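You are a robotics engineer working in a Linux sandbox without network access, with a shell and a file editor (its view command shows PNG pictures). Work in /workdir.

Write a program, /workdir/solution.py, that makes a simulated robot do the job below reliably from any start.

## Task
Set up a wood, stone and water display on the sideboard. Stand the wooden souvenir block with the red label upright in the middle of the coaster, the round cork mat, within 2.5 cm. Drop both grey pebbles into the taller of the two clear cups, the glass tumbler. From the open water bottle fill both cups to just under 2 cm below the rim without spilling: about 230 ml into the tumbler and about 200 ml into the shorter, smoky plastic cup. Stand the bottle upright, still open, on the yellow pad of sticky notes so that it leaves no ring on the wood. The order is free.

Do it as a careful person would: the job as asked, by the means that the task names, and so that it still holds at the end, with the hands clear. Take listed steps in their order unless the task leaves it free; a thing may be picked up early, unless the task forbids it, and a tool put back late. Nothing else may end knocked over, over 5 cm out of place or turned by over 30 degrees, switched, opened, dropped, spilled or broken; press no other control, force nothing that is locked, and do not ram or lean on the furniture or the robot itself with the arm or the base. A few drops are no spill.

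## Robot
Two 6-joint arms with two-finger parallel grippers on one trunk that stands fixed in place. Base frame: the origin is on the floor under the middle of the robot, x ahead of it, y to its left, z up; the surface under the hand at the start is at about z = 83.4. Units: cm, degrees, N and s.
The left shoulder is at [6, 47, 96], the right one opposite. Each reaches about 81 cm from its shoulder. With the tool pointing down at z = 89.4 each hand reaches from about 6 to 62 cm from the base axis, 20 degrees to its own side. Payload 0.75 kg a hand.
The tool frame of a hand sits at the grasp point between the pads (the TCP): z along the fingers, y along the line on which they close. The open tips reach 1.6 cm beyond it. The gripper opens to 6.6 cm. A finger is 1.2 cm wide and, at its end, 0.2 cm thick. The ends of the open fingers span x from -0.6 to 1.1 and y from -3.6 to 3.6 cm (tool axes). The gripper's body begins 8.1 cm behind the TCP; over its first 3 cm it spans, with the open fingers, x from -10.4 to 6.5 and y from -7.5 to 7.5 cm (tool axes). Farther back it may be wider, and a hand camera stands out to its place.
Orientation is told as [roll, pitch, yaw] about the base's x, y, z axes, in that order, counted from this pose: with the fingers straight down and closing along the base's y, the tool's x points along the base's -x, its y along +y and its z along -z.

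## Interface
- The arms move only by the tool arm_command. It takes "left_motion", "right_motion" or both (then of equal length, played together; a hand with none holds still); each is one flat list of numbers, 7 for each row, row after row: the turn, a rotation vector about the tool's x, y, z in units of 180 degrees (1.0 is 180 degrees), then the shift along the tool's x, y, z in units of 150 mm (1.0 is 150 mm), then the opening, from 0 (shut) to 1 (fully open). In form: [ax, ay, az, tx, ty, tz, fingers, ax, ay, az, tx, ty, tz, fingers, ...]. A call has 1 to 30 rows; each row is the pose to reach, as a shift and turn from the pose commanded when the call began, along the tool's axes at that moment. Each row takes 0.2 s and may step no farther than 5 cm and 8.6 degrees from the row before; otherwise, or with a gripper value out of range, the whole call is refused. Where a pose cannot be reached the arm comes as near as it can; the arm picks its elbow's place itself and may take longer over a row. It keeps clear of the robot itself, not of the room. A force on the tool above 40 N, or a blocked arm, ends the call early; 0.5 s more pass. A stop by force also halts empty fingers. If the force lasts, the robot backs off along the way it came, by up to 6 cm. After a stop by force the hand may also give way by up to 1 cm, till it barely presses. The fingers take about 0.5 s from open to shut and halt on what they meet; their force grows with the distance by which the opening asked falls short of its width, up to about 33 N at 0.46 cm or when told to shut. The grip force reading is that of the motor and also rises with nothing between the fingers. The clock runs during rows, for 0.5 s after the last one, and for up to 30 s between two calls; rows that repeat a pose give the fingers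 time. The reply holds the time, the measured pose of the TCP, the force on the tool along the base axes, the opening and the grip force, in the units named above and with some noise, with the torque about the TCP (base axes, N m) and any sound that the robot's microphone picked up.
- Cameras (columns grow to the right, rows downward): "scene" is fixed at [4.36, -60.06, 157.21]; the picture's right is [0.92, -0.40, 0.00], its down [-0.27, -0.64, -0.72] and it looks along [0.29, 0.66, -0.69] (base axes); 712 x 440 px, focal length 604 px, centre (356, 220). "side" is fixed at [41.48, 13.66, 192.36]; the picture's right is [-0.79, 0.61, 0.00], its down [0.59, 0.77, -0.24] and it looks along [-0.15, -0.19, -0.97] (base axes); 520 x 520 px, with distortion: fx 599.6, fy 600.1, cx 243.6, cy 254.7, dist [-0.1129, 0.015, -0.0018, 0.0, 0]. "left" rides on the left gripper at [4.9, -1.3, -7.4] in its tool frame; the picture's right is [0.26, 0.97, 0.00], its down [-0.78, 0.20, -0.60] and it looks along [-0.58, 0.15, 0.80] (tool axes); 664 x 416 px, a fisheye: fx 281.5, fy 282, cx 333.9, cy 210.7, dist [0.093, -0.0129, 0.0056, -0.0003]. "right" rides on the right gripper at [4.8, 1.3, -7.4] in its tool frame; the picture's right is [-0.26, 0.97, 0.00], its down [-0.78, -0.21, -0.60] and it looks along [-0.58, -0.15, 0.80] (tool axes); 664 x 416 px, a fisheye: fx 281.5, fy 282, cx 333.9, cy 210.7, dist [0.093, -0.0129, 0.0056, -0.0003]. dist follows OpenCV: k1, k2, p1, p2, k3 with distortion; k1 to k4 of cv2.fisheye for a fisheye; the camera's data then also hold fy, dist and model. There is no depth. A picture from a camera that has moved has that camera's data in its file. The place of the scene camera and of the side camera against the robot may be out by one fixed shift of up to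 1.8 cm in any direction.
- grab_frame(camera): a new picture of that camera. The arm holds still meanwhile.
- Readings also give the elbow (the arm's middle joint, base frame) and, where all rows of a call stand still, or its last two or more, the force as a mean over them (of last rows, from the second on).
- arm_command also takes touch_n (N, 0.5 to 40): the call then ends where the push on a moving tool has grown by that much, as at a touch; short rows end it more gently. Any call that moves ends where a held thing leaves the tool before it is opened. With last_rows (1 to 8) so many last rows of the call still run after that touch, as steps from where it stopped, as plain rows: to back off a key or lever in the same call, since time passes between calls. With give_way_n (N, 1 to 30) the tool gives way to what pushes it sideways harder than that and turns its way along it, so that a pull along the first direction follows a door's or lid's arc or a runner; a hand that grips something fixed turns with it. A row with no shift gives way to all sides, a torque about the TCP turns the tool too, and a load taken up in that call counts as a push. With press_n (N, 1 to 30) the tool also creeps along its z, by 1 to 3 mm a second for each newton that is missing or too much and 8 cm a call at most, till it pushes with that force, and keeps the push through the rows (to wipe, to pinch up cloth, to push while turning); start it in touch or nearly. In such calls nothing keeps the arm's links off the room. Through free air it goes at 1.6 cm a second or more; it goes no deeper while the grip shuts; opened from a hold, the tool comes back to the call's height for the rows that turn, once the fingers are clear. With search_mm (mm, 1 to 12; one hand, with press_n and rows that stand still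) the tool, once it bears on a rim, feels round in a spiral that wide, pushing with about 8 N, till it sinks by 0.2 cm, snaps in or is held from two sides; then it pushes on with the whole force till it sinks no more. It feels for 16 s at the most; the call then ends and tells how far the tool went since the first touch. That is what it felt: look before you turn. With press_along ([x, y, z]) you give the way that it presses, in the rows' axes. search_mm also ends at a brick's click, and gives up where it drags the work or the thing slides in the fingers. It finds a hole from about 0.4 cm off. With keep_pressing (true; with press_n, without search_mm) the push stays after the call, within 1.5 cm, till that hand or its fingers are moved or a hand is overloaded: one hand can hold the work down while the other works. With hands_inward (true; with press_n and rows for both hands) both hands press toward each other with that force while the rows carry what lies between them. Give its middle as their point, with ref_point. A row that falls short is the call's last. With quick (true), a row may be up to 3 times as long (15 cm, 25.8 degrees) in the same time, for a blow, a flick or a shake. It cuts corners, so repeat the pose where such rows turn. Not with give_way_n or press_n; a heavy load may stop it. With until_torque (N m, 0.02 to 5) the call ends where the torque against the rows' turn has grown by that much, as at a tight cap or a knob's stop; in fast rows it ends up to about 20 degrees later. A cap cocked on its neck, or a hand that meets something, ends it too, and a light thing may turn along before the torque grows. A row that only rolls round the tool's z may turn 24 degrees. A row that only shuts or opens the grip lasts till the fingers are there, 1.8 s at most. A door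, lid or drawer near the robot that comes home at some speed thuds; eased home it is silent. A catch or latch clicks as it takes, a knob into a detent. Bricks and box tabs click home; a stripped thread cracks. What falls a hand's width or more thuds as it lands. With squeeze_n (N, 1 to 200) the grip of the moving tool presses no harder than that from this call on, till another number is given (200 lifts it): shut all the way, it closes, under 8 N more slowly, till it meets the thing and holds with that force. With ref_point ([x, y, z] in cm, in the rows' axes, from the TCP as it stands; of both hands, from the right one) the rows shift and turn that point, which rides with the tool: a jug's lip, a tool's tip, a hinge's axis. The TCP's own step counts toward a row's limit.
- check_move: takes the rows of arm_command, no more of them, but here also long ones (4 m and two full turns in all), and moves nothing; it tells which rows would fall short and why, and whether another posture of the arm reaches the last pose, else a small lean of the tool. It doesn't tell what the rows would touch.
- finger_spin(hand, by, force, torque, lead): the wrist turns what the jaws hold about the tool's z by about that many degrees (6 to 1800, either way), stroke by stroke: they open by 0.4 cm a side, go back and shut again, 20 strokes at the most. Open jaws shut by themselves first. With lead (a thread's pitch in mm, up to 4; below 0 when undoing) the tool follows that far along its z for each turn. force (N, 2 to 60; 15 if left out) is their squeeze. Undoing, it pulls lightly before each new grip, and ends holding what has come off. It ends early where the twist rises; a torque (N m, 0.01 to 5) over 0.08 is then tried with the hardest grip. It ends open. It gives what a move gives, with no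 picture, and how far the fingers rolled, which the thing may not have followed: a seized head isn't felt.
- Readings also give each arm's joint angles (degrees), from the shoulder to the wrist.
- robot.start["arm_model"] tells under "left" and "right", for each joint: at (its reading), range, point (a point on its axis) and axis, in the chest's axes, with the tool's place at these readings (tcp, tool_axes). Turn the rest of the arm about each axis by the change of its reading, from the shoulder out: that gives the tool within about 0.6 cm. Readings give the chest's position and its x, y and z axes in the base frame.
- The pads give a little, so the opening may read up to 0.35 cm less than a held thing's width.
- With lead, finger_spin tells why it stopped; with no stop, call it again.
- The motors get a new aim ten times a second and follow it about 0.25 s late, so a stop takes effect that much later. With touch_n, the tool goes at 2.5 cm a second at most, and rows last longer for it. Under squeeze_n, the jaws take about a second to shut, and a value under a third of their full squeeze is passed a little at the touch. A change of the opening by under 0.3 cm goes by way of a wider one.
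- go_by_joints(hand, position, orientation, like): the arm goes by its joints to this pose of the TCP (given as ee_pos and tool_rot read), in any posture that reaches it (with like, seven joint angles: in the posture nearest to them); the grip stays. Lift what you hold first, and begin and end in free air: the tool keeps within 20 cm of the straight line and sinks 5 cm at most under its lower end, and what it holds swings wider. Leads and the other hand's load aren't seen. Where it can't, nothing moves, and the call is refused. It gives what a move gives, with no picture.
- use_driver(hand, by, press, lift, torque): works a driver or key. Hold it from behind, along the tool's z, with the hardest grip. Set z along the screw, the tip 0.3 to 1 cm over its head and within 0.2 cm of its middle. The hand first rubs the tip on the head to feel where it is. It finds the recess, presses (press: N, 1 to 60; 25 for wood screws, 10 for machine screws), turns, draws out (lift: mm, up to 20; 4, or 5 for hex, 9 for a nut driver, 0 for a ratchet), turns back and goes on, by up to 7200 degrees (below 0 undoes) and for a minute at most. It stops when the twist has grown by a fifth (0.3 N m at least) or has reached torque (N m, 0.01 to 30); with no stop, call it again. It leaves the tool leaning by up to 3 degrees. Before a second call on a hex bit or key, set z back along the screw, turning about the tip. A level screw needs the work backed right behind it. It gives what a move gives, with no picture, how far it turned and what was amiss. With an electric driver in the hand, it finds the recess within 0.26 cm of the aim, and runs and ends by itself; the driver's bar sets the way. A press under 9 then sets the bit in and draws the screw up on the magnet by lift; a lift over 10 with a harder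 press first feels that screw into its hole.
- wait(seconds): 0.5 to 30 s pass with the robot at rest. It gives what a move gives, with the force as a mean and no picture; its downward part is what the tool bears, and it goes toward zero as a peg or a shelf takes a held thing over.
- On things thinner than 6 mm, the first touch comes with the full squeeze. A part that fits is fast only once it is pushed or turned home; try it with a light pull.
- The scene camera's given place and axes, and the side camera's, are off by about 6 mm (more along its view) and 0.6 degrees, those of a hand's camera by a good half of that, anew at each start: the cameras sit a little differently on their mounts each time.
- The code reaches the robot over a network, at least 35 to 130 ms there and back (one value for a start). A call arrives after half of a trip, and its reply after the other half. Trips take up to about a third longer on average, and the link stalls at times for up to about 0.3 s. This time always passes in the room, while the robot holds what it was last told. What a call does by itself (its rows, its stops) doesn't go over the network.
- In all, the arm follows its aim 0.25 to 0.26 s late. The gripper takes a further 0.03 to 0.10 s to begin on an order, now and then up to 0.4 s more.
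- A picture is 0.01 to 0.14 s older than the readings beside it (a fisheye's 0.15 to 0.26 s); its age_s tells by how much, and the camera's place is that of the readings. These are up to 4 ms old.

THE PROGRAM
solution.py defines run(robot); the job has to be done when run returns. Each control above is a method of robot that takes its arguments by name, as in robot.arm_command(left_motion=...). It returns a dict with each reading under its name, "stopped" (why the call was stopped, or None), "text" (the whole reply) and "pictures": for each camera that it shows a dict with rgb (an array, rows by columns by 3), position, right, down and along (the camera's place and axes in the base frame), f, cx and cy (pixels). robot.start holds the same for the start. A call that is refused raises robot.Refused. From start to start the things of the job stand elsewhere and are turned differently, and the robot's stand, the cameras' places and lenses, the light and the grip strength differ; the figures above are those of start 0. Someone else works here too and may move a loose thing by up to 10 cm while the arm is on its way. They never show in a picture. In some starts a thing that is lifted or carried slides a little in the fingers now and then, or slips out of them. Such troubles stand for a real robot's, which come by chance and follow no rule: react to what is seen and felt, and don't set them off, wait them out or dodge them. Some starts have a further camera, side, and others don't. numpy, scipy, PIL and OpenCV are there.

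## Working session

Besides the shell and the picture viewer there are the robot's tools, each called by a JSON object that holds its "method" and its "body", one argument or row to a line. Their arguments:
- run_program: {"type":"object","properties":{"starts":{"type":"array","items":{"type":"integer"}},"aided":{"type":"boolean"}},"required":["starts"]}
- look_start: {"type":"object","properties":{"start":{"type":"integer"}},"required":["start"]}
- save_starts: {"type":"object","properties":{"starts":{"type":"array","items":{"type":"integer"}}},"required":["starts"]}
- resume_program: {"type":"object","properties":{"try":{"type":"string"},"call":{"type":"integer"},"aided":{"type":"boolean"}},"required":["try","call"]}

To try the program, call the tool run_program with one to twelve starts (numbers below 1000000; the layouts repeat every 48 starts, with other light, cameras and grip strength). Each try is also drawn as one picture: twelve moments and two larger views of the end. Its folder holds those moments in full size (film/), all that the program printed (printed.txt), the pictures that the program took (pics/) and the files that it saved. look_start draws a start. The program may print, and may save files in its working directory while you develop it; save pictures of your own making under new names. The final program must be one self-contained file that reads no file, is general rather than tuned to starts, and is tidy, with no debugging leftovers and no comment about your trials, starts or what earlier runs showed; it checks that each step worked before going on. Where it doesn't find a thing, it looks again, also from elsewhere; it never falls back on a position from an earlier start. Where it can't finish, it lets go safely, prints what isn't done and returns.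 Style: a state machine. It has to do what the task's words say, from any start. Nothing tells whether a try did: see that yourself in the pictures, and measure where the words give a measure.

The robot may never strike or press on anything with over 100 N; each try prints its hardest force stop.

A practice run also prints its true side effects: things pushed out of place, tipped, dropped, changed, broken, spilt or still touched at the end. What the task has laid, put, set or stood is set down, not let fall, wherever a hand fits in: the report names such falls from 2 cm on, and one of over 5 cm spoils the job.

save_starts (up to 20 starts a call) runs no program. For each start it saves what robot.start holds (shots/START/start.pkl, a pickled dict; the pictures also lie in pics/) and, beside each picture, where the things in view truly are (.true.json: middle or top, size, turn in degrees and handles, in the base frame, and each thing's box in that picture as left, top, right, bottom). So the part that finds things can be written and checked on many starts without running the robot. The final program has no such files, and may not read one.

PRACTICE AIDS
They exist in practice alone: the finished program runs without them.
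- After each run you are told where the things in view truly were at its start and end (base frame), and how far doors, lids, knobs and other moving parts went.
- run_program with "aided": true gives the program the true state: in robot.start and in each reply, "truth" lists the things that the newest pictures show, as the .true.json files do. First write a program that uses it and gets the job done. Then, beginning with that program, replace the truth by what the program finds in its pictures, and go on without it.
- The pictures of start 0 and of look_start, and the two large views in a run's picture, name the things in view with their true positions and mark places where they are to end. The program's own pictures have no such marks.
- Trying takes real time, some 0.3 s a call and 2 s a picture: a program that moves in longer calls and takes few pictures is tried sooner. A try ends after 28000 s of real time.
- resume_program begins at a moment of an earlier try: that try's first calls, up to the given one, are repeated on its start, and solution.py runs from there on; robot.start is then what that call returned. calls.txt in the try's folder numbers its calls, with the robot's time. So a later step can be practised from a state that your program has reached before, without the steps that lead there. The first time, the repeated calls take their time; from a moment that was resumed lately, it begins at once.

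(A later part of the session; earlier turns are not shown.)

```bash
cd /workdir && ls && ls src dev runs && wc -l src/*.py
```

```text
dev
pics
runs
shots
solution.py
src
start0
v
dev:
base.py
cam.py
e1.py
e2.py
e3.py
e4.py
gt.py
kin.py
layouts.py
lib.py
mont.py
t1.py
t10.py
t11.py
t12.py
t13.py
t14.py
t15.py
t16.py
t17.py
t18.py
t2.py
t3.py
t4.py
t5.py
t6.py
t7.py
t8.py
t9.py
tl.py

runs:
004_start2
005_start2
006_start2
007_start100
007_start101
007_start102
007_start103

src:
00_head.py
10_view.py
20_arm.py
30_calib.py
40_shapes.py
50_plan.py
60_hand.py
70_choose.py
   81 src/00_head.py
  159 src/10_view.py
   45 src/20_arm.py
   91 src/30_calib.py
  196 src/40_shapes.py
  161 src/50_plan.py
  205 src/60_hand.py
  143 src/70_choose.py
 1081 total
```

```bash
cd /workdir && cat src/00_head.py src/10_view.py src/20_arm.py
```

```text
"""Set up the wood, stone and water display on the sideboard.

All lengths are in cm and all places in the robot's base frame.
"""
import copy
import itertools

import cv2
import numpy as np
from scipy.optimize import least_squares, minimize
from scipy.spatial.transform import Rotation

TABLE = 83.4
UP = np.array([0.0, 0.0, 1.0])
TOOL_DOWN = np.diag([-1.0, 1.0, -1.0])
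FULL_OPENING = 6.6


# ---------------------------------------------------------------- geometry

def unit(v):
    v = np.asarray(v, float)
    return v / (np.linalg.norm(v, axis=-1, keepdims=True) + 1e-12)


def turn(rotvec):
    """Rotation matrices of rotation vectors (radians)."""
    return Rotation.from_rotvec(np.array(rotvec, float)).as_matrix()


def turn_of(matrix):
    """Rotation vectors (radians) of rotation matrices."""
    return Rotation.from_matrix(matrix).as_rotvec()


def heading_vector(degrees):
    return np.array([np.cos(np.radians(degrees)), np.sin(np.radians(degrees)), 0.0])


def heading_of(v):
    return float(np.degrees(np.arctan2(v[1], v[0])))


def tool_axes(heading, dip, roll=0.0):
    """Axes of a tool that points to a heading, dips below the level and is rolled about itself."""
    angles = np.stack(np.broadcast_arrays(heading, 90.0 + np.asarray(dip), roll), -1)
    return Rotation.from_euler("ZYZ", angles, degrees=True).as_matrix()


def on_table(xy, height=0.0):
    return np.array([xy[0], xy[1], TABLE + height])


def flat_distance(a, b):
    return float(np.hypot(a[0] - b[0], a[1] - b[1]))


def polyline(corners, spacing, closed=False):
    """Points and tangents along the straight pieces between corners."""
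    corners = np.asarray(corners, float)
    if closed:
        corners = np.vstack([corners, corners[:1]])
    points, tangents = [], []
    for a, b in zip(corners[:-1], corners[1:]):
        count = max(2, int(round(np.linalg.norm(b - a) / spacing)))
        points.append(a + (b - a) * ((np.arange(count) + 0.5) / count)[:, None])
        tangents.append(np.tile(unit(b - a), (count, 1)))
    return np.vstack(points), np.vstack(tangents)


def circle(radius, height, count):
    """Points and tangents of a level circle round the z axis."""
    a = (np.arange(count) + 0.5) * 2 * np.pi / count
    return (np.c_[radius * np.cos(a), radius * np.sin(a), np.full(count, float(height))],
            np.c_[-np.sin(a), np.cos(a), np.zeros(count)])


def joined(*parts):
    return tuple(np.concatenate(column, axis=-2) for column in zip(*parts))


# ---------------------------------------------------------------- pictures

def sample(image, uv):
    """Bilinear samples of an image at pixels of any array shape; zero outside."""
    flat = np.asarray(uv, np.float32).reshape(-1, 2)
    count = len(flat)
    flat = np.concatenate([flat, np.zeros((-count % 1024, 2), np.float32)]).reshape(-1, 1024, 2)
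    out = cv2.remap(image, flat, None, cv2.INTER_LINEAR)
    return out.reshape((-1,) + image.shape[2:])[:count].reshape(np.shape(uv)[:-1] + image.shape[2:])


class Camera:
    """A hand's fisheye camera at a place, with its axes as the columns of a matrix."""

    def __init__(self, picture):
        self.place = np.array(picture["position"], float)
        self.axes = turn(turn_of(np.array([picture[k] for k in ("right", "down", "along")], float).T))
        self.focal = np.array([picture["f"], picture.get("fy", picture["f"])], float)
        self.centre = np.array([picture["cx"], picture["cy"]], float)
        self.dist = [float(k) for k in picture["dist"][:4]]
        self.size = picture["rgb"].shape[:2]

    def posed(self, place, axes):
        other = copy.copy(self)
        other.place, other.axes = place, axes
        return other

    def _stretch(self, angle):
        k, a2 = self.dist, angle * angle
        return 1 + a2 * (k[0] + a2 * (k[1] + a2 * (k[2] + a2 * k[3])))

    def pixels(self, points):
        local = (np.asarray(points) - self.place) @ self.axes
        radius = np.hypot(local[..., 0], local[..., 1]) + 1e-9
        angle = np.minimum(np.arctan2(radius, local[..., 2]), 1.6)
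        return local[..., :2] * (angle * self._stretch(angle) / radius)[..., None] * self.focal + self.centre

    def rays(self, uv):
        m = (np.asarray(uv, float) - self.centre) / self.focal
        radius = np.hypot(m[..., 0], m[..., 1]) + 1e-9
        angle = radius
        for _ in range(8):
            angle = radius / self._stretch(angle)
        return np.concatenate([m * (np.sin(angle) / radius)[..., None], np.cos(angle)[..., None]], -1) @ self.axes.T

    def ground(self, uv, height=0.0):
        """Where pixels meet the level plane at a height over the sideboard."""
        ray = self.rays(uv)
        return self.place + ray * ((TABLE + height - self.place[2]) / np.minimum(ray[..., 2], -1e-3))[..., None]

    def carried(self, place, axes):
        """This camera, given in a tool's frame, with the tool at a pose."""
        return self.posed(place + axes @ self.place, axes @ self.axes)

    def nudged(self, nudge, pivot):
        """This camera turned about a pivot and then shifted: three radians and three cm."""
        rotation = turn(nudge[:3])
        return self.posed(pivot + rotation @ (self.place - pivot) + nudge[3:6], rotation @ self.axes)

    def outline(self, points, tangents):
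        """Pixels and picture normals of points on curves."""
        uv = self.pixels(points)
        along = unit(self.pixels(points + 0.05 * tangents) - uv)
        return uv, np.stack([-along[..., 1], along[..., 0]], -1)


def gradients(rgb, blur):
    """Colour gradients of the picture's logarithm, which hardly depend on the light."""
    log = cv2.GaussianBlur(np.log(rgb.astype(np.float32) + 14.0), (0, 0), blur)
    grey = log.mean(2, keepdims=True)
    log = grey + 0.6 * (log - grey)
    return cv2.Scharr(log, -1, 1, 0, scale=1 / 32), cv2.Scharr(log, -1, 0, 1, scale=1 / 32)


def edge_tensor(rgb, blur=0.7):
    gx, gy = gradients(rgb, blur)
    return np.dstack([(gx * gx).mean(2), (gx * gy).mean(2), (gy * gy).mean(2)])


def edge_strength(tensor, uv, normals):
    """How fast the picture changes along the normals."""
    t = sample(tensor, uv)
    nx, ny = normals[..., 0], normals[..., 1]
    return np.sqrt(np.maximum(t[..., 0] * nx * nx + 2 * t[..., 1] * nx * ny + t[..., 2] * ny * ny, 0))


def edge_field(tensor, spread, floor):
    """The edges' directions as doubled-angle vectors of length up to one."""
    t = cv2.GaussianBlur(tensor, (0, 0), spread)
    energy = t[..., 0] + t[..., 2] + floor ** 2
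    return np.dstack([(t[..., 0] - t[..., 2]) / energy, 2 * t[..., 1] / energy])


def edge_agreement(field, uv, normals):
    """From -1 to 1: how well the picture's edges run along an outline. Texture gives about 0."""
    f = sample(field, uv)
    nx, ny = normals[..., 0], normals[..., 1]
    return f[..., 0] * (nx * nx - ny * ny) + f[..., 1] * 2 * nx * ny


def grid(*axes):
    return np.stack(np.meshgrid(*axes, indexing="ij"), -1).reshape(-1, len(axes))


def span(reach, step):
    count = int(round(reach / step))
    return np.arange(-count, count + 1) * step


# A finger's corners in tool axes; y counts from its pad.
FINGER_EDGES = (
    [(2.14, 2.04, -3.64), (0.82, 0.15, 1.92)],
    [(0.82, 0.0, 1.92), (0.17, -0.1, 1.39), (-2.44, 0.61, -5.05)],
    [(-1.6, 0.66, -5.33), (0.41, 0.06, -0.21), (1.15, 0.5, -4.2), (1.9, 0.64, -4.95)],
    [(1.8, 0.64, -5.42), (-1.6, 0.66, -5.33)],
)
FINGER_SOLIDS = (
    [(0.82, 0.0, 1.92), (0.82, 0.2, 1.92), (0.17, -0.1, 1.39), (2.14, 2.04, -3.64), (1.83, 0.62, -3.49),
     (-2.44, 0.61, -5.05), (-2.4, 0.61, -5.6), (-2.4, 2.4, -5.6)],
    [(x, y, z) for y in (0.62, 2.5) for x, z in
     ((1.9, -3.55), (2.5, -4.1), (2.72, -4.8), (2.55, -5.4), (2.0, -5.75), (-1.7, -5.75))],
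    [(x, y, z) for y in (0.62, 2.5) for x in (-1.7, 2.0) for z in (-5.7, -8.0)],
)


def at_opening(points, side, opening):
    return (np.asarray(points, float) + [-0.05, opening / 2, -0.22]) * [1, side, 1]


def finger_mask(mount, opening, margin):
    """Where a hand's camera sees past its own fingers and inside the lens's circle."""
    mask = np.zeros(mount.size, np.uint8)
    cv2.circle(mask, tuple(int(c) for c in mount.centre), 338, 1, -1)
    for side in (-1, 1):
        for solid in FINGER_SOLIDS:
            corners = at_opening(solid, side, opening)
            share = np.linspace(0, 1, 7)[:, None, None, None]
            chords = (corners[:, None] * share + corners[None] * (1 - share)).reshape(-1, 3)
            cv2.fillConvexPoly(mask, cv2.convexHull(np.round(mount.pixels(chords)).astype(np.int32)), 0)
    mask[:2] = mask[-2:] = mask[:, :2] = mask[:, -2:] = 0
    return cv2.erode(mask, cv2.getStructuringElement(cv2.MORPH_ELLIPSE, (2 * margin + 1,) * 2))


def calibrate_mount(mount, pictures):
    """The camera's true place on the hand, from where it shows the open fingers."""
    tensor = np.mean([edge_tensor(rgb) for rgb in pictures], 0)
    points, tangents = joined(*[polyline(at_opening(edge, side, FULL_OPENING), 0.25)
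                                for edge in FINGER_EDGES for side in (-1, 1)])
    field = np.mean([edge_field(edge_tensor(rgb), 2.5, 0.02) for rgb in pictures], 0)
    shifts = grid(*[span(0.72, 0.08)] * 3)
    _, normals = mount.outline(points, tangents)
    best = shifts[np.argmax(edge_agreement(field, mount.pixels(points - shifts[:, None]), normals).mean(1))]
    for step in (0.03, 0.01):
        shifts = best + grid(*[span(4 * step, step)] * 3)
        strength = edge_strength(tensor, mount.pixels(points - shifts[:, None]), normals)
        best = shifts[np.argmax(np.sqrt(strength).mean(1))]
    return mount.posed(mount.place + best, mount.axes)


# ---------------------------------------------------------------- the arms' kinematics

JOINT_RANGES = np.radians([[-175, 175], [-104, 70], [2, 178], [-175, 175], [-105, 126], [-175, 175]])
UPPER_ARM, ELBOW_OFFSET, FOREARM, WRIST_TO_TCP = 30.0, 5.95, 30.0, 19.97
SHOULDERS = {"left": np.array([6.0, 47.0, 96.0]), "right": np.array([6.0, -47.0, 96.0])}
JOINT_SIGNS = {"left": np.array([-1, 1, 1, -1, 1, -1]), "right": np.ones(6)}


def about(axis, angles):
    """Rotation matrices about the base's y (1) or z (2) axis, for angles of any array shape."""
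    a, b = (axis + 1) % 3, (axis + 2) % 3
    matrix = np.zeros(np.shape(angles) + (3, 3))
    matrix[..., axis, axis] = 1
    matrix[..., a, a] = matrix[..., b, b] = np.cos(angles)
    matrix[..., b, a] = np.sin(angles)
    matrix[..., a, b] = -np.sin(angles)
    return matrix


def forward(side, joints):
    """The TCP, the tool's axes and the elbow for joint angles."""
    q = np.moveaxis(joints * JOINT_SIGNS[side], -1, 0)
    upper = about(2, q[0]) @ about(1, q[1])
    elbow = SHOULDERS[side] + upper @ [ELBOW_OFFSET, 0, UPPER_ARM]
    fore = upper @ about(1, q[2])
    axes = fore @ about(2, q[3]) @ about(1, q[4]) @ about(2, q[5])
    return elbow + FOREARM * fore[..., 2] + WRIST_TO_TCP * axes[..., 2], axes, elbow


def inverse(side, place, axes, bend):
    """Joint angles for tool poses with the wrist bent one way (1) or the other (-1), and the degrees they spare."""
    wrist = place - WRIST_TO_TCP * axes[..., 2] - SHOULDERS[side]
    upper, lean = np.hypot(ELBOW_OFFSET, UPPER_ARM), np.arctan2(ELBOW_OFFSET, UPPER_ARM)
    cosine = ((wrist ** 2).sum(-1) - upper ** 2 - FOREARM ** 2) / (2 * upper * FOREARM)
    knee = np.arccos(np.clip(cosine, -1, 1))
    q1 = np.arctan2(wrist[..., 1], wrist[..., 0])
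    q2 = (np.arctan2(np.hypot(wrist[..., 0], wrist[..., 1]), wrist[..., 2]) - lean
          - np.arctan2(FOREARM * np.sin(knee), upper + FOREARM * np.cos(knee)))
    hand = np.swapaxes(about(2, q1) @ about(1, q2 + knee + lean), -1, -2) @ axes
    joints = np.stack([q1, q2, knee + lean, np.arctan2(bend * hand[..., 1, 2], bend * hand[..., 0, 2]),
                       bend * np.arccos(np.clip(hand[..., 2, 2], -1, 1)),
                       np.arctan2(bend * hand[..., 2, 1], -bend * hand[..., 2, 0])], -1) * JOINT_SIGNS[side]
    spare = np.minimum(joints - JOINT_RANGES[:, 0], JOINT_RANGES[:, 1] - joints).min(-1)
    spare = np.minimum(spare, np.minimum(np.abs(joints[..., 4]) - 0.15, knee - 0.3))
    return joints, np.degrees(spare)
```

```bash
cd /workdir && cat src/30_calib.py src/40_shapes.py
```

```text
# ---------------------------------------------------------------- views and the arms' calibration

class View:
    """A picture of a hand's camera, with the joint angles at which it was taken."""

    def __init__(self, side, joints, mount, rgb, mask):
        self.side, self.joints, self.mount, self.rgb, self.mask = side, joints, mount, rgb, mask
        self.tensor = edge_tensor(rgb) * mask[..., None]
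        self.colours = cv2.GaussianBlur(np.log(rgb.astype(np.float32) + 14.0), (0, 0), 1.2)
        self.fields = {}
        self.locate(np.zeros(6))

    def locate(self, offsets):
        self.tcp, self.tool, _ = forward(self.side, self.joints + offsets)
        self.camera = self.mount.carried(self.tcp, self.tool)

    def field(self, spread):
        if spread not in self.fields:
            self.fields[spread] = edge_field(self.tensor, spread, 0.012) * self.mask[..., None]
        return self.fields[spread]

    def shows(self, uv):
        return sample(self.mask, uv) > 0

    def features(self):
        """Rays in the camera's axes and descriptors of the picture's distinct spots."""
        grey = cv2.GaussianBlur(np.log(self.rgb.astype(np.float32).mean(2) + 14.0), (0, 0), 0.6)
        grey = np.clip((grey - np.log(14.0)) * 86, 0, 255).astype(np.uint8)
        spots, looks = cv2.SIFT_create(1500, 3, 0.015, 10).detectAndCompute(grey, cv2.erode(self.mask, None, iterations=2))
        if len(spots) < 2:
            return np.zeros((2, 3)), np.zeros((2, 128))
        rays = self.camera.rays([spot.pt for spot in spots]) @ self.camera.axes
        return rays, np.sqrt(looks / looks.sum(1, keepdims=True))


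def ray_gaps(place_a, rays_a, place_b, rays_b):
    """The angle by which two cameras' rays miss each other."""
    base = unit(place_b - place_a)
    levers = np.sqrt((np.cross(rays_a, base) ** 2 + np.cross(rays_b, base) ** 2).sum(-1))
    return (np.cross(rays_a, rays_b) * base).sum(-1) / (levers + 1e-9)


def matched_rays(views):
    """Spots that two views share: the views' numbers and the rays in their cameras' axes."""
    features, found = [view.features() for view in views], []
    for i, j in itertools.combinations(range(len(views)), 2):
        a, b = views[i].camera, views[j].camera
        if not 4 < np.linalg.norm(a.place - b.place) < 36:
            continue
        unlike = np.sqrt(np.maximum(2 - 2 * features[i][1] @ features[j][1].T, 0))
        partner, nearest = unlike.argmin(1), np.partition(unlike, 1, axis=1)
        good = (nearest[:, 0] < 0.8 * nearest[:, 1]) & (unlike.argmin(0)[partner] == np.arange(len(partner)))
        rays_a, rays_b = features[i][0][good], features[j][0][partner[good]]
        world_a, world_b = rays_a @ a.axes.T, rays_b @ b.axes.T
        good = (np.abs(ray_gaps(a.place, world_a, b.place, world_b)) < 0.1) & ((rays_a * rays_b).sum(1) < 0.998)
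        found.append((np.full(good.sum(), i), np.full(good.sum(), j), rays_a[good], rays_b[good]))
    return [np.concatenate(column) for column in zip(*found)]


def calibrate_arms(views):
    """Each arm's true joint angles less its readings, from the spots that its views share. Places the views too."""
    first, second, rays_a, rays_b = matched_rays(views)
    offset_doubt = np.radians([1.0, 1.0, 1.0, 2.0, 2.0, 2.5])
    nudge_doubt = np.r_[np.radians([0.4] * 3), [0.2] * 3]
    sides = np.array([view.side for view in views])
    joints = np.array([view.joints for view in views])
    mount_places = np.array([view.mount.place for view in views])
    mount_axes = np.array([view.mount.axes for view in views])

    def cameras(x):
        tcp, tool = np.zeros((len(views), 3)), np.zeros((len(views), 3, 3))
        for side, offsets in zip(SHOULDERS, x[:12].reshape(2, 6) * offset_doubt):
            tcp[sides == side], tool[sides == side], _ = forward(side, joints[sides == side] + offsets)
        nudges = x[12:].reshape(-1, 6) * nudge_doubt
        tool = turn(nudges[:, :3]) @ tool
        return tcp + nudges[:, 3:] + np.einsum("nij,nj->ni", tool, mount_places), tool @ mount_axes

    def misfit(x, noise):
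        places, axes = cameras(x)
        gaps = ray_gaps(places[first], np.einsum("nij,nj->ni", axes[first], rays_a),
                        places[second], np.einsum("nij,nj->ni", axes[second], rays_b)) / noise
        return np.r_[0.7 * gaps / np.sqrt(1 + gaps ** 2 / 4), x]

    x = np.zeros(12 + 6 * len(views))
    for noise in (0.02, 0.008, 0.003, 0.002):
        x = least_squares(misfit, x, args=(noise,), max_nfev=12).x
    offsets = dict(zip(SHOULDERS, x[:12].reshape(2, 6) * offset_doubt))
    for view, place, axes in zip(views, *cameras(x)):
        view.locate(offsets[view.side])
        view.camera = view.camera.posed(place, axes)
    return offsets
# ---------------------------------------------------------------- what the things look like

BRIGHTER = np.array([1.2, 1.2, 0.6])
REDDER = np.array([4.0, -4.0, 0.0])
YELLOWER = np.array([1.5, 1.5, -3.0])
WARMER = np.array([3.0, 0.0, -3.0])


def ring(radius, height, count, opaque=False):
    """A level circle as points, tangents and the ways from which they can be seen."""
    points, tangents = circle(radius, height, count)
    return points, tangents, np.cross(tangents, UP) * opaque


def face(corners, normal, spacing):
    points, tangents = polyline(corners, spacing, closed=True)
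    return points, tangents, np.tile(np.array(normal, float), (len(points), 1))


def level_corners(half_x, half_y, height):
    return [(half_x * i, half_y * j, height) for i, j in ((-1, -1), (1, -1), (1, 1), (-1, 1))]


def front_corners(x, right, left, low, high):
    return [(x, right, low), (x, left, low), (x, left, high), (x, right, high)]


def border(corners, spacing=1.5):
    return polyline(corners, spacing, closed=True)[0]


def dots(radius, height, count=12):
    return circle(radius, height, count)[0]


class Shape:
    """A thing's edges and contrasts in its own frame. A pose is x, y and the turn about the vertical.

    curves: edges fixed on the thing. profiles: heights and radii of round parts, whose outline depends on the view.
    contrasts: pairs of points and the way in which the first differ in colour from the second.
    period: the turn after which it looks the same, or 0 for a round thing.
    """

    def __init__(self, curves, profiles=(), contrasts=(), period=0.0, spacing=0.9):
        self.curves, self.contrasts, self.period = joined(*curves), contrasts, period
        pieces = [polyline([(r, 0, h) for h, r in profile], spacing) for profile in profiles]
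        self.slopes = joined(*pieces) if pieces else None
        self.middle = UP * np.concatenate([part[0][:, 2] for part in curves + pieces]).mean()

    def contours(self, poses, eye):
        """Points, tangents and visibility of the edges, for each pose, as seen from a place."""
        origins = np.c_[poses[:, :2], np.full(len(poses), TABLE)][:, None]
        spin = np.swapaxes(about(2, poses[:, 2]), 1, 2)
        points, tangents, normals = (part @ spin for part in self.curves)
        points = points + origins
        seen = ((eye - points) * normals).sum(-1) >= 0
        if self.slopes is None:
            return points, tangents, seen
        (radius, _, height), (flare, _, rise) = self.slopes[0].T, self.slopes[1].T
        to_eye = eye - origins
        distance = np.hypot(to_eye[..., 0], to_eye[..., 1]) + 1e-6
        toward = to_eye * [1, 1, 0] / distance[..., None]
        cosine = (radius + flare / rise * (to_eye[..., 2] - height)) / distance
        sine = np.sqrt(np.maximum(1 - cosine ** 2, 0))
        points, tangents, seen = [points], [tangents], [seen]
        for hand in (-1, 1):
            outward = toward * cosine[..., None] + hand * np.cross(UP, toward) * sine[..., None]
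            points.append(origins + outward * radius[:, None] + UP * height[:, None])
            tangents.append(outward * flare[:, None] + UP * rise[:, None])
            seen.append(sine > 0.3)
        return np.concatenate(points, 1), np.concatenate(tangents, 1), np.concatenate(seen, 1)

    def likeness(self, views, poses, slack, edges=True):
        """About 0 where the views show nothing of the kind, up to 1 where they show the thing within slack of a pose."""
        sums, counts = np.zeros((2, len(poses))), np.zeros((2, len(poses)))
        origins = np.c_[poses[:, :2], np.full(len(poses), TABLE)]
        for view in views:
            camera = view.camera
            ranges = np.linalg.norm(origins + self.middle - camera.place, axis=1)
            centres = camera.pixels(origins + self.middle)
            near = np.flatnonzero((ranges < SIGHT_RANGE) & (np.abs(centres - camera.centre) < camera.centre + 60).all(1))
            spread = np.clip(np.round(2 * slack * camera.focal[0] / np.median(ranges[near])) / 2, 1.2, 6) if len(near) else 0
            for part in np.array_split(near, len(near) // 1500 + 1) if len(near) else ():
                if edges:
                    points, tangents, seen = self.contours(poses[part], camera.place)
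                    uv, normals = camera.outline(points, tangents)
                    seen &= view.shows(uv)
                    sums[0, part] += (edge_agreement(view.field(spread), uv, normals) * seen).mean(1)
                    counts[0, part] += seen.mean(1)
                spin = np.swapaxes(about(2, poses[part, 2]), 1, 2)
                for inner, outer, way in self.contrasts:
                    a, b = (camera.pixels(points @ spin + origins[part, None]) for points in (inner, outer))
                    seen = view.shows(a) & view.shows(b)
                    step = np.tanh((sample(view.colours, a) - sample(view.colours, b)) @ way)
                    sums[1, part] += (step * seen).mean(1) / len(self.contrasts)
                    counts[1, part] += seen.mean(1) / len(self.contrasts)
        means = sums / (counts + 0.2 * np.sqrt(len(views)))
        return means[1] if not edges else means.mean(0) if self.contrasts else means[0]


SIGHT_RANGE = 58.0
TUMBLER_RIM, CUP_RIM = (9.2, 3.88), (7.5, 3.7)
BOTTLE_PROFILE = [(0.6, 3.15), (13.3, 3.15), (19.3, 1.25)]
BOTTLE_HEIGHT, MOUTH_RADIUS = 21.3, 1.15
COASTER_HEIGHT, PAD_HEIGHT, PEBBLE_HEIGHT = 0.6, 1.0, 1.3
HEADSTOCK_Y = -3.9

SHAPES = {
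    "coaster": Shape([ring(4.97, 0.5, 40)], contrasts=[(dots(4.2, 0.6), dots(5.9, 0.3), BRIGHTER),
                                                       (dots(2.5, 0.6), dots(6.5, 0.3), BRIGHTER)]),
    "pad": Shape([face(level_corners(3.8, 3.8, 0.75), UP, 0.8)], period=np.pi / 2,
                 contrasts=[(dots(3.0, 1.0), dots(6.2, 0.5), BRIGHTER), (dots(2.2, 1.0), dots(6.6, 0.5), BRIGHTER)]),
    "block": Shape([face(level_corners(2.5, 5, 4), UP, 1.0), face(front_corners(-2.5, -5, 5, 0, 4), (-1, 0, 0), 1.2),
                    face(front_corners(-2.5, -4.6, 4.6, 0.4, 3.6), (-1, 0, 0), 1.2),
                    face(front_corners(0, HEADSTOCK_Y - 1.2, HEADSTOCK_Y + 1.2, 8.3, 12.5), (0, 0, 0), 1.2)],
                   period=2 * np.pi,
                   contrasts=[(border(front_corners(-2.5, -3.6, 3.6, 1.4, 2.6)), border(level_corners(0.6, 3.6, 4)) - [1.3, 0, 0], REDDER),
                              (border(level_corners(1.8, 4.3, 4), 2.2), border(level_corners(1.8, 4.3, 4), 2.2) * [3.0, 1.7, 0.5], BRIGHTER)]),
    "tumbler": Shape([ring(TUMBLER_RIM[1], TUMBLER_RIM[0], 44), ring(3.4, 0.1, 24, opaque=True)],
                     [[(1.0, 3.55), (8.6, 3.9)]]),
    "cup": Shape([ring(CUP_RIM[1], CUP_RIM[0], 36), ring(3.2, 0.1, 24, opaque=True)], [[(0.6, 3.25), (7.2, 3.72)]]),
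    "bottle": Shape([ring(3.15, 5.5, 20, opaque=True), ring(3.15, 10.7, 20, opaque=True), ring(2.9, 0.2, 20, opaque=True),
                     ring(1.55, 19.9, 12)], [BOTTLE_PROFILE]),
    "pebble": Shape([ring(1.05, 0.65, 16)]),
    "lid": Shape([ring(1.55, 1.0, 20)], contrasts=[(dots(0.9, 1.3), dots(2.8, 0.6), YELLOWER)]),
    "wall": Shape([face([(0, -16, 0), (0, 16, 0)], UP, 1.0)],
                  contrasts=[(border([(3, -16, 0), (3, 16, 0)]), border([(-1.2, -16, 0), (-1.2, 16, 0)]), BRIGHTER)]),
    "lamp": Shape([face(front_corners(0, -0.7, 0.7, 2, 30), (0, 0, 0), 1.5)],
                  contrasts=[(border([(0, y, 2), (0, y, 30)]), border([(0, 0, 2), (0, 0, 30)]), BRIGHTER) for y in (-2.2, 2.2)]),
    "trophy": Shape([ring(2.95, 3.0, 16)], [[(0.3, 3.0), (2.6, 3.0)], [(4.0, 1.8), (7.0, 0.55), (9.5, 0.85), (11.0, 0.4), (15.0, 0.4)]],
                    contrasts=[(dots(1.0, 17.3, 8), dots(3.2, 17.3, 8), YELLOWER), (dots(1.0, 4.6, 8), dots(3.0, 4.6, 8), YELLOWER)]),
    "chest": Shape([face(front_corners(-6.75, -11, 11, 0.2, 12), (0, 0, 0), 1.2)],
                   contrasts=[(border(front_corners(-6.75, -9.5, 9.5, 2, 10.5), 3), border(front_corners(-6.75, -9.5, 9.5, 2, 10.5), 3) * [1, 1.35, 1.9] - [0, 0, 5.6], REDDER)]),
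}


def peaks(poses, scores, apart, count):
    """The best poses that lie apart from each other."""
    chosen, scores = [], scores.copy()
    for _ in range(count):
        chosen.append(poses[np.argmax(scores)])
        scores[np.hypot(*(poses[:, :2] - chosen[-1][:2]).T) < apart] = -np.inf
    return chosen


def search(shape, views, places, count=6):
    """The likeliest poses of a thing near the places, with their likeness, the best first."""
    turns = np.arange(0, shape.period - 0.01, np.pi / 12) if shape.period else np.zeros(1)
    if shape.period:
        coarse = places[::3]
        poses = np.c_[np.repeat(coarse, len(turns[::2]), 0), np.tile(turns[::2], len(coarse))]
        seeds = peaks(poses, shape.likeness(views, poses, 0, edges=False), 3.0, count)
    else:
        poses = np.c_[places, np.zeros(len(places))]
        seeds = peaks(poses, shape.likeness(views, poses, 0.33), 2.5, count)
    found = []
    for pose in seeds:
        if shape.period:
            poses = [pose[0], pose[1], 0] + grid(span(1.5, 0.5), span(1.5, 0.5), turns)
            pose = poses[np.argmax(shape.likeness(views, poses, 0.38))]
        poses = pose + grid(span(0.6, 0.15), span(0.6, 0.15), span(0.13, 0.045) if shape.period else [0.0])
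        scores = shape.likeness(views, poses, 0.16)
        found.append((float(scores.max()), poses[np.argmax(scores)]))
    return sorted(found, key=lambda entry: -entry[0])


def fit(shape, view, pose, doubt, reach):
    """Lay a thing's edges on those of one picture. Gives its pose and the camera, nudged as far as doubt allows.

    doubt: how far the camera may be turned (radians) and shifted, and the thing shifted and turned.
    """
    scale = np.repeat(doubt, (3, 3, 2, 1))
    x = np.zeros(9)
    for pixels in np.geomspace(reach, 2.0, 5):
        camera = view.camera.nudged(x[:6] * scale[:6], view.tcp)
        now = pose + x[6:] * scale[6:]
        points, tangents, seen = (part[0] for part in shape.contours(now[None], camera.place))
        uv, normals = camera.outline(points, tangents)
        seen = seen & view.shows(uv)
        points, uv, normals, steps = points[seen], uv[seen], normals[seen], span(pixels, 0.25)
        if len(points) < 6:
            break
        strength = edge_strength(view.tensor, uv[:, None] + normals[:, None] * steps[:, None], normals[:, None])
        best = (np.sqrt(strength) * np.exp(-0.5 * (steps / pixels) ** 2)).argmax(1)
        found = uv + normals * steps[best, None]
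        weight = np.minimum(strength.max(1) / 0.03, 1) * (best > 0) * (best < len(steps) - 1)
        local = (points - on_table(now)) @ about(2, now[2])

        def misfit(x):
            moved = pose + x[6:] * scale[6:]
            there = view.camera.nudged(x[:6] * scale[:6], view.tcp).pixels(local @ about(2, moved[2]).T + on_table(moved))
            errors = ((there - found) * normals).sum(1) / max(pixels / 3, 1.0)
            return np.r_[0.6 * weight * errors / np.sqrt(1 + errors ** 2 / 3), x]

        x = least_squares(misfit, x, max_nfev=10).x
    return pose + x[6:] * scale[6:], view.camera.nudged(x[:6] * scale[:6], view.tcp)
```

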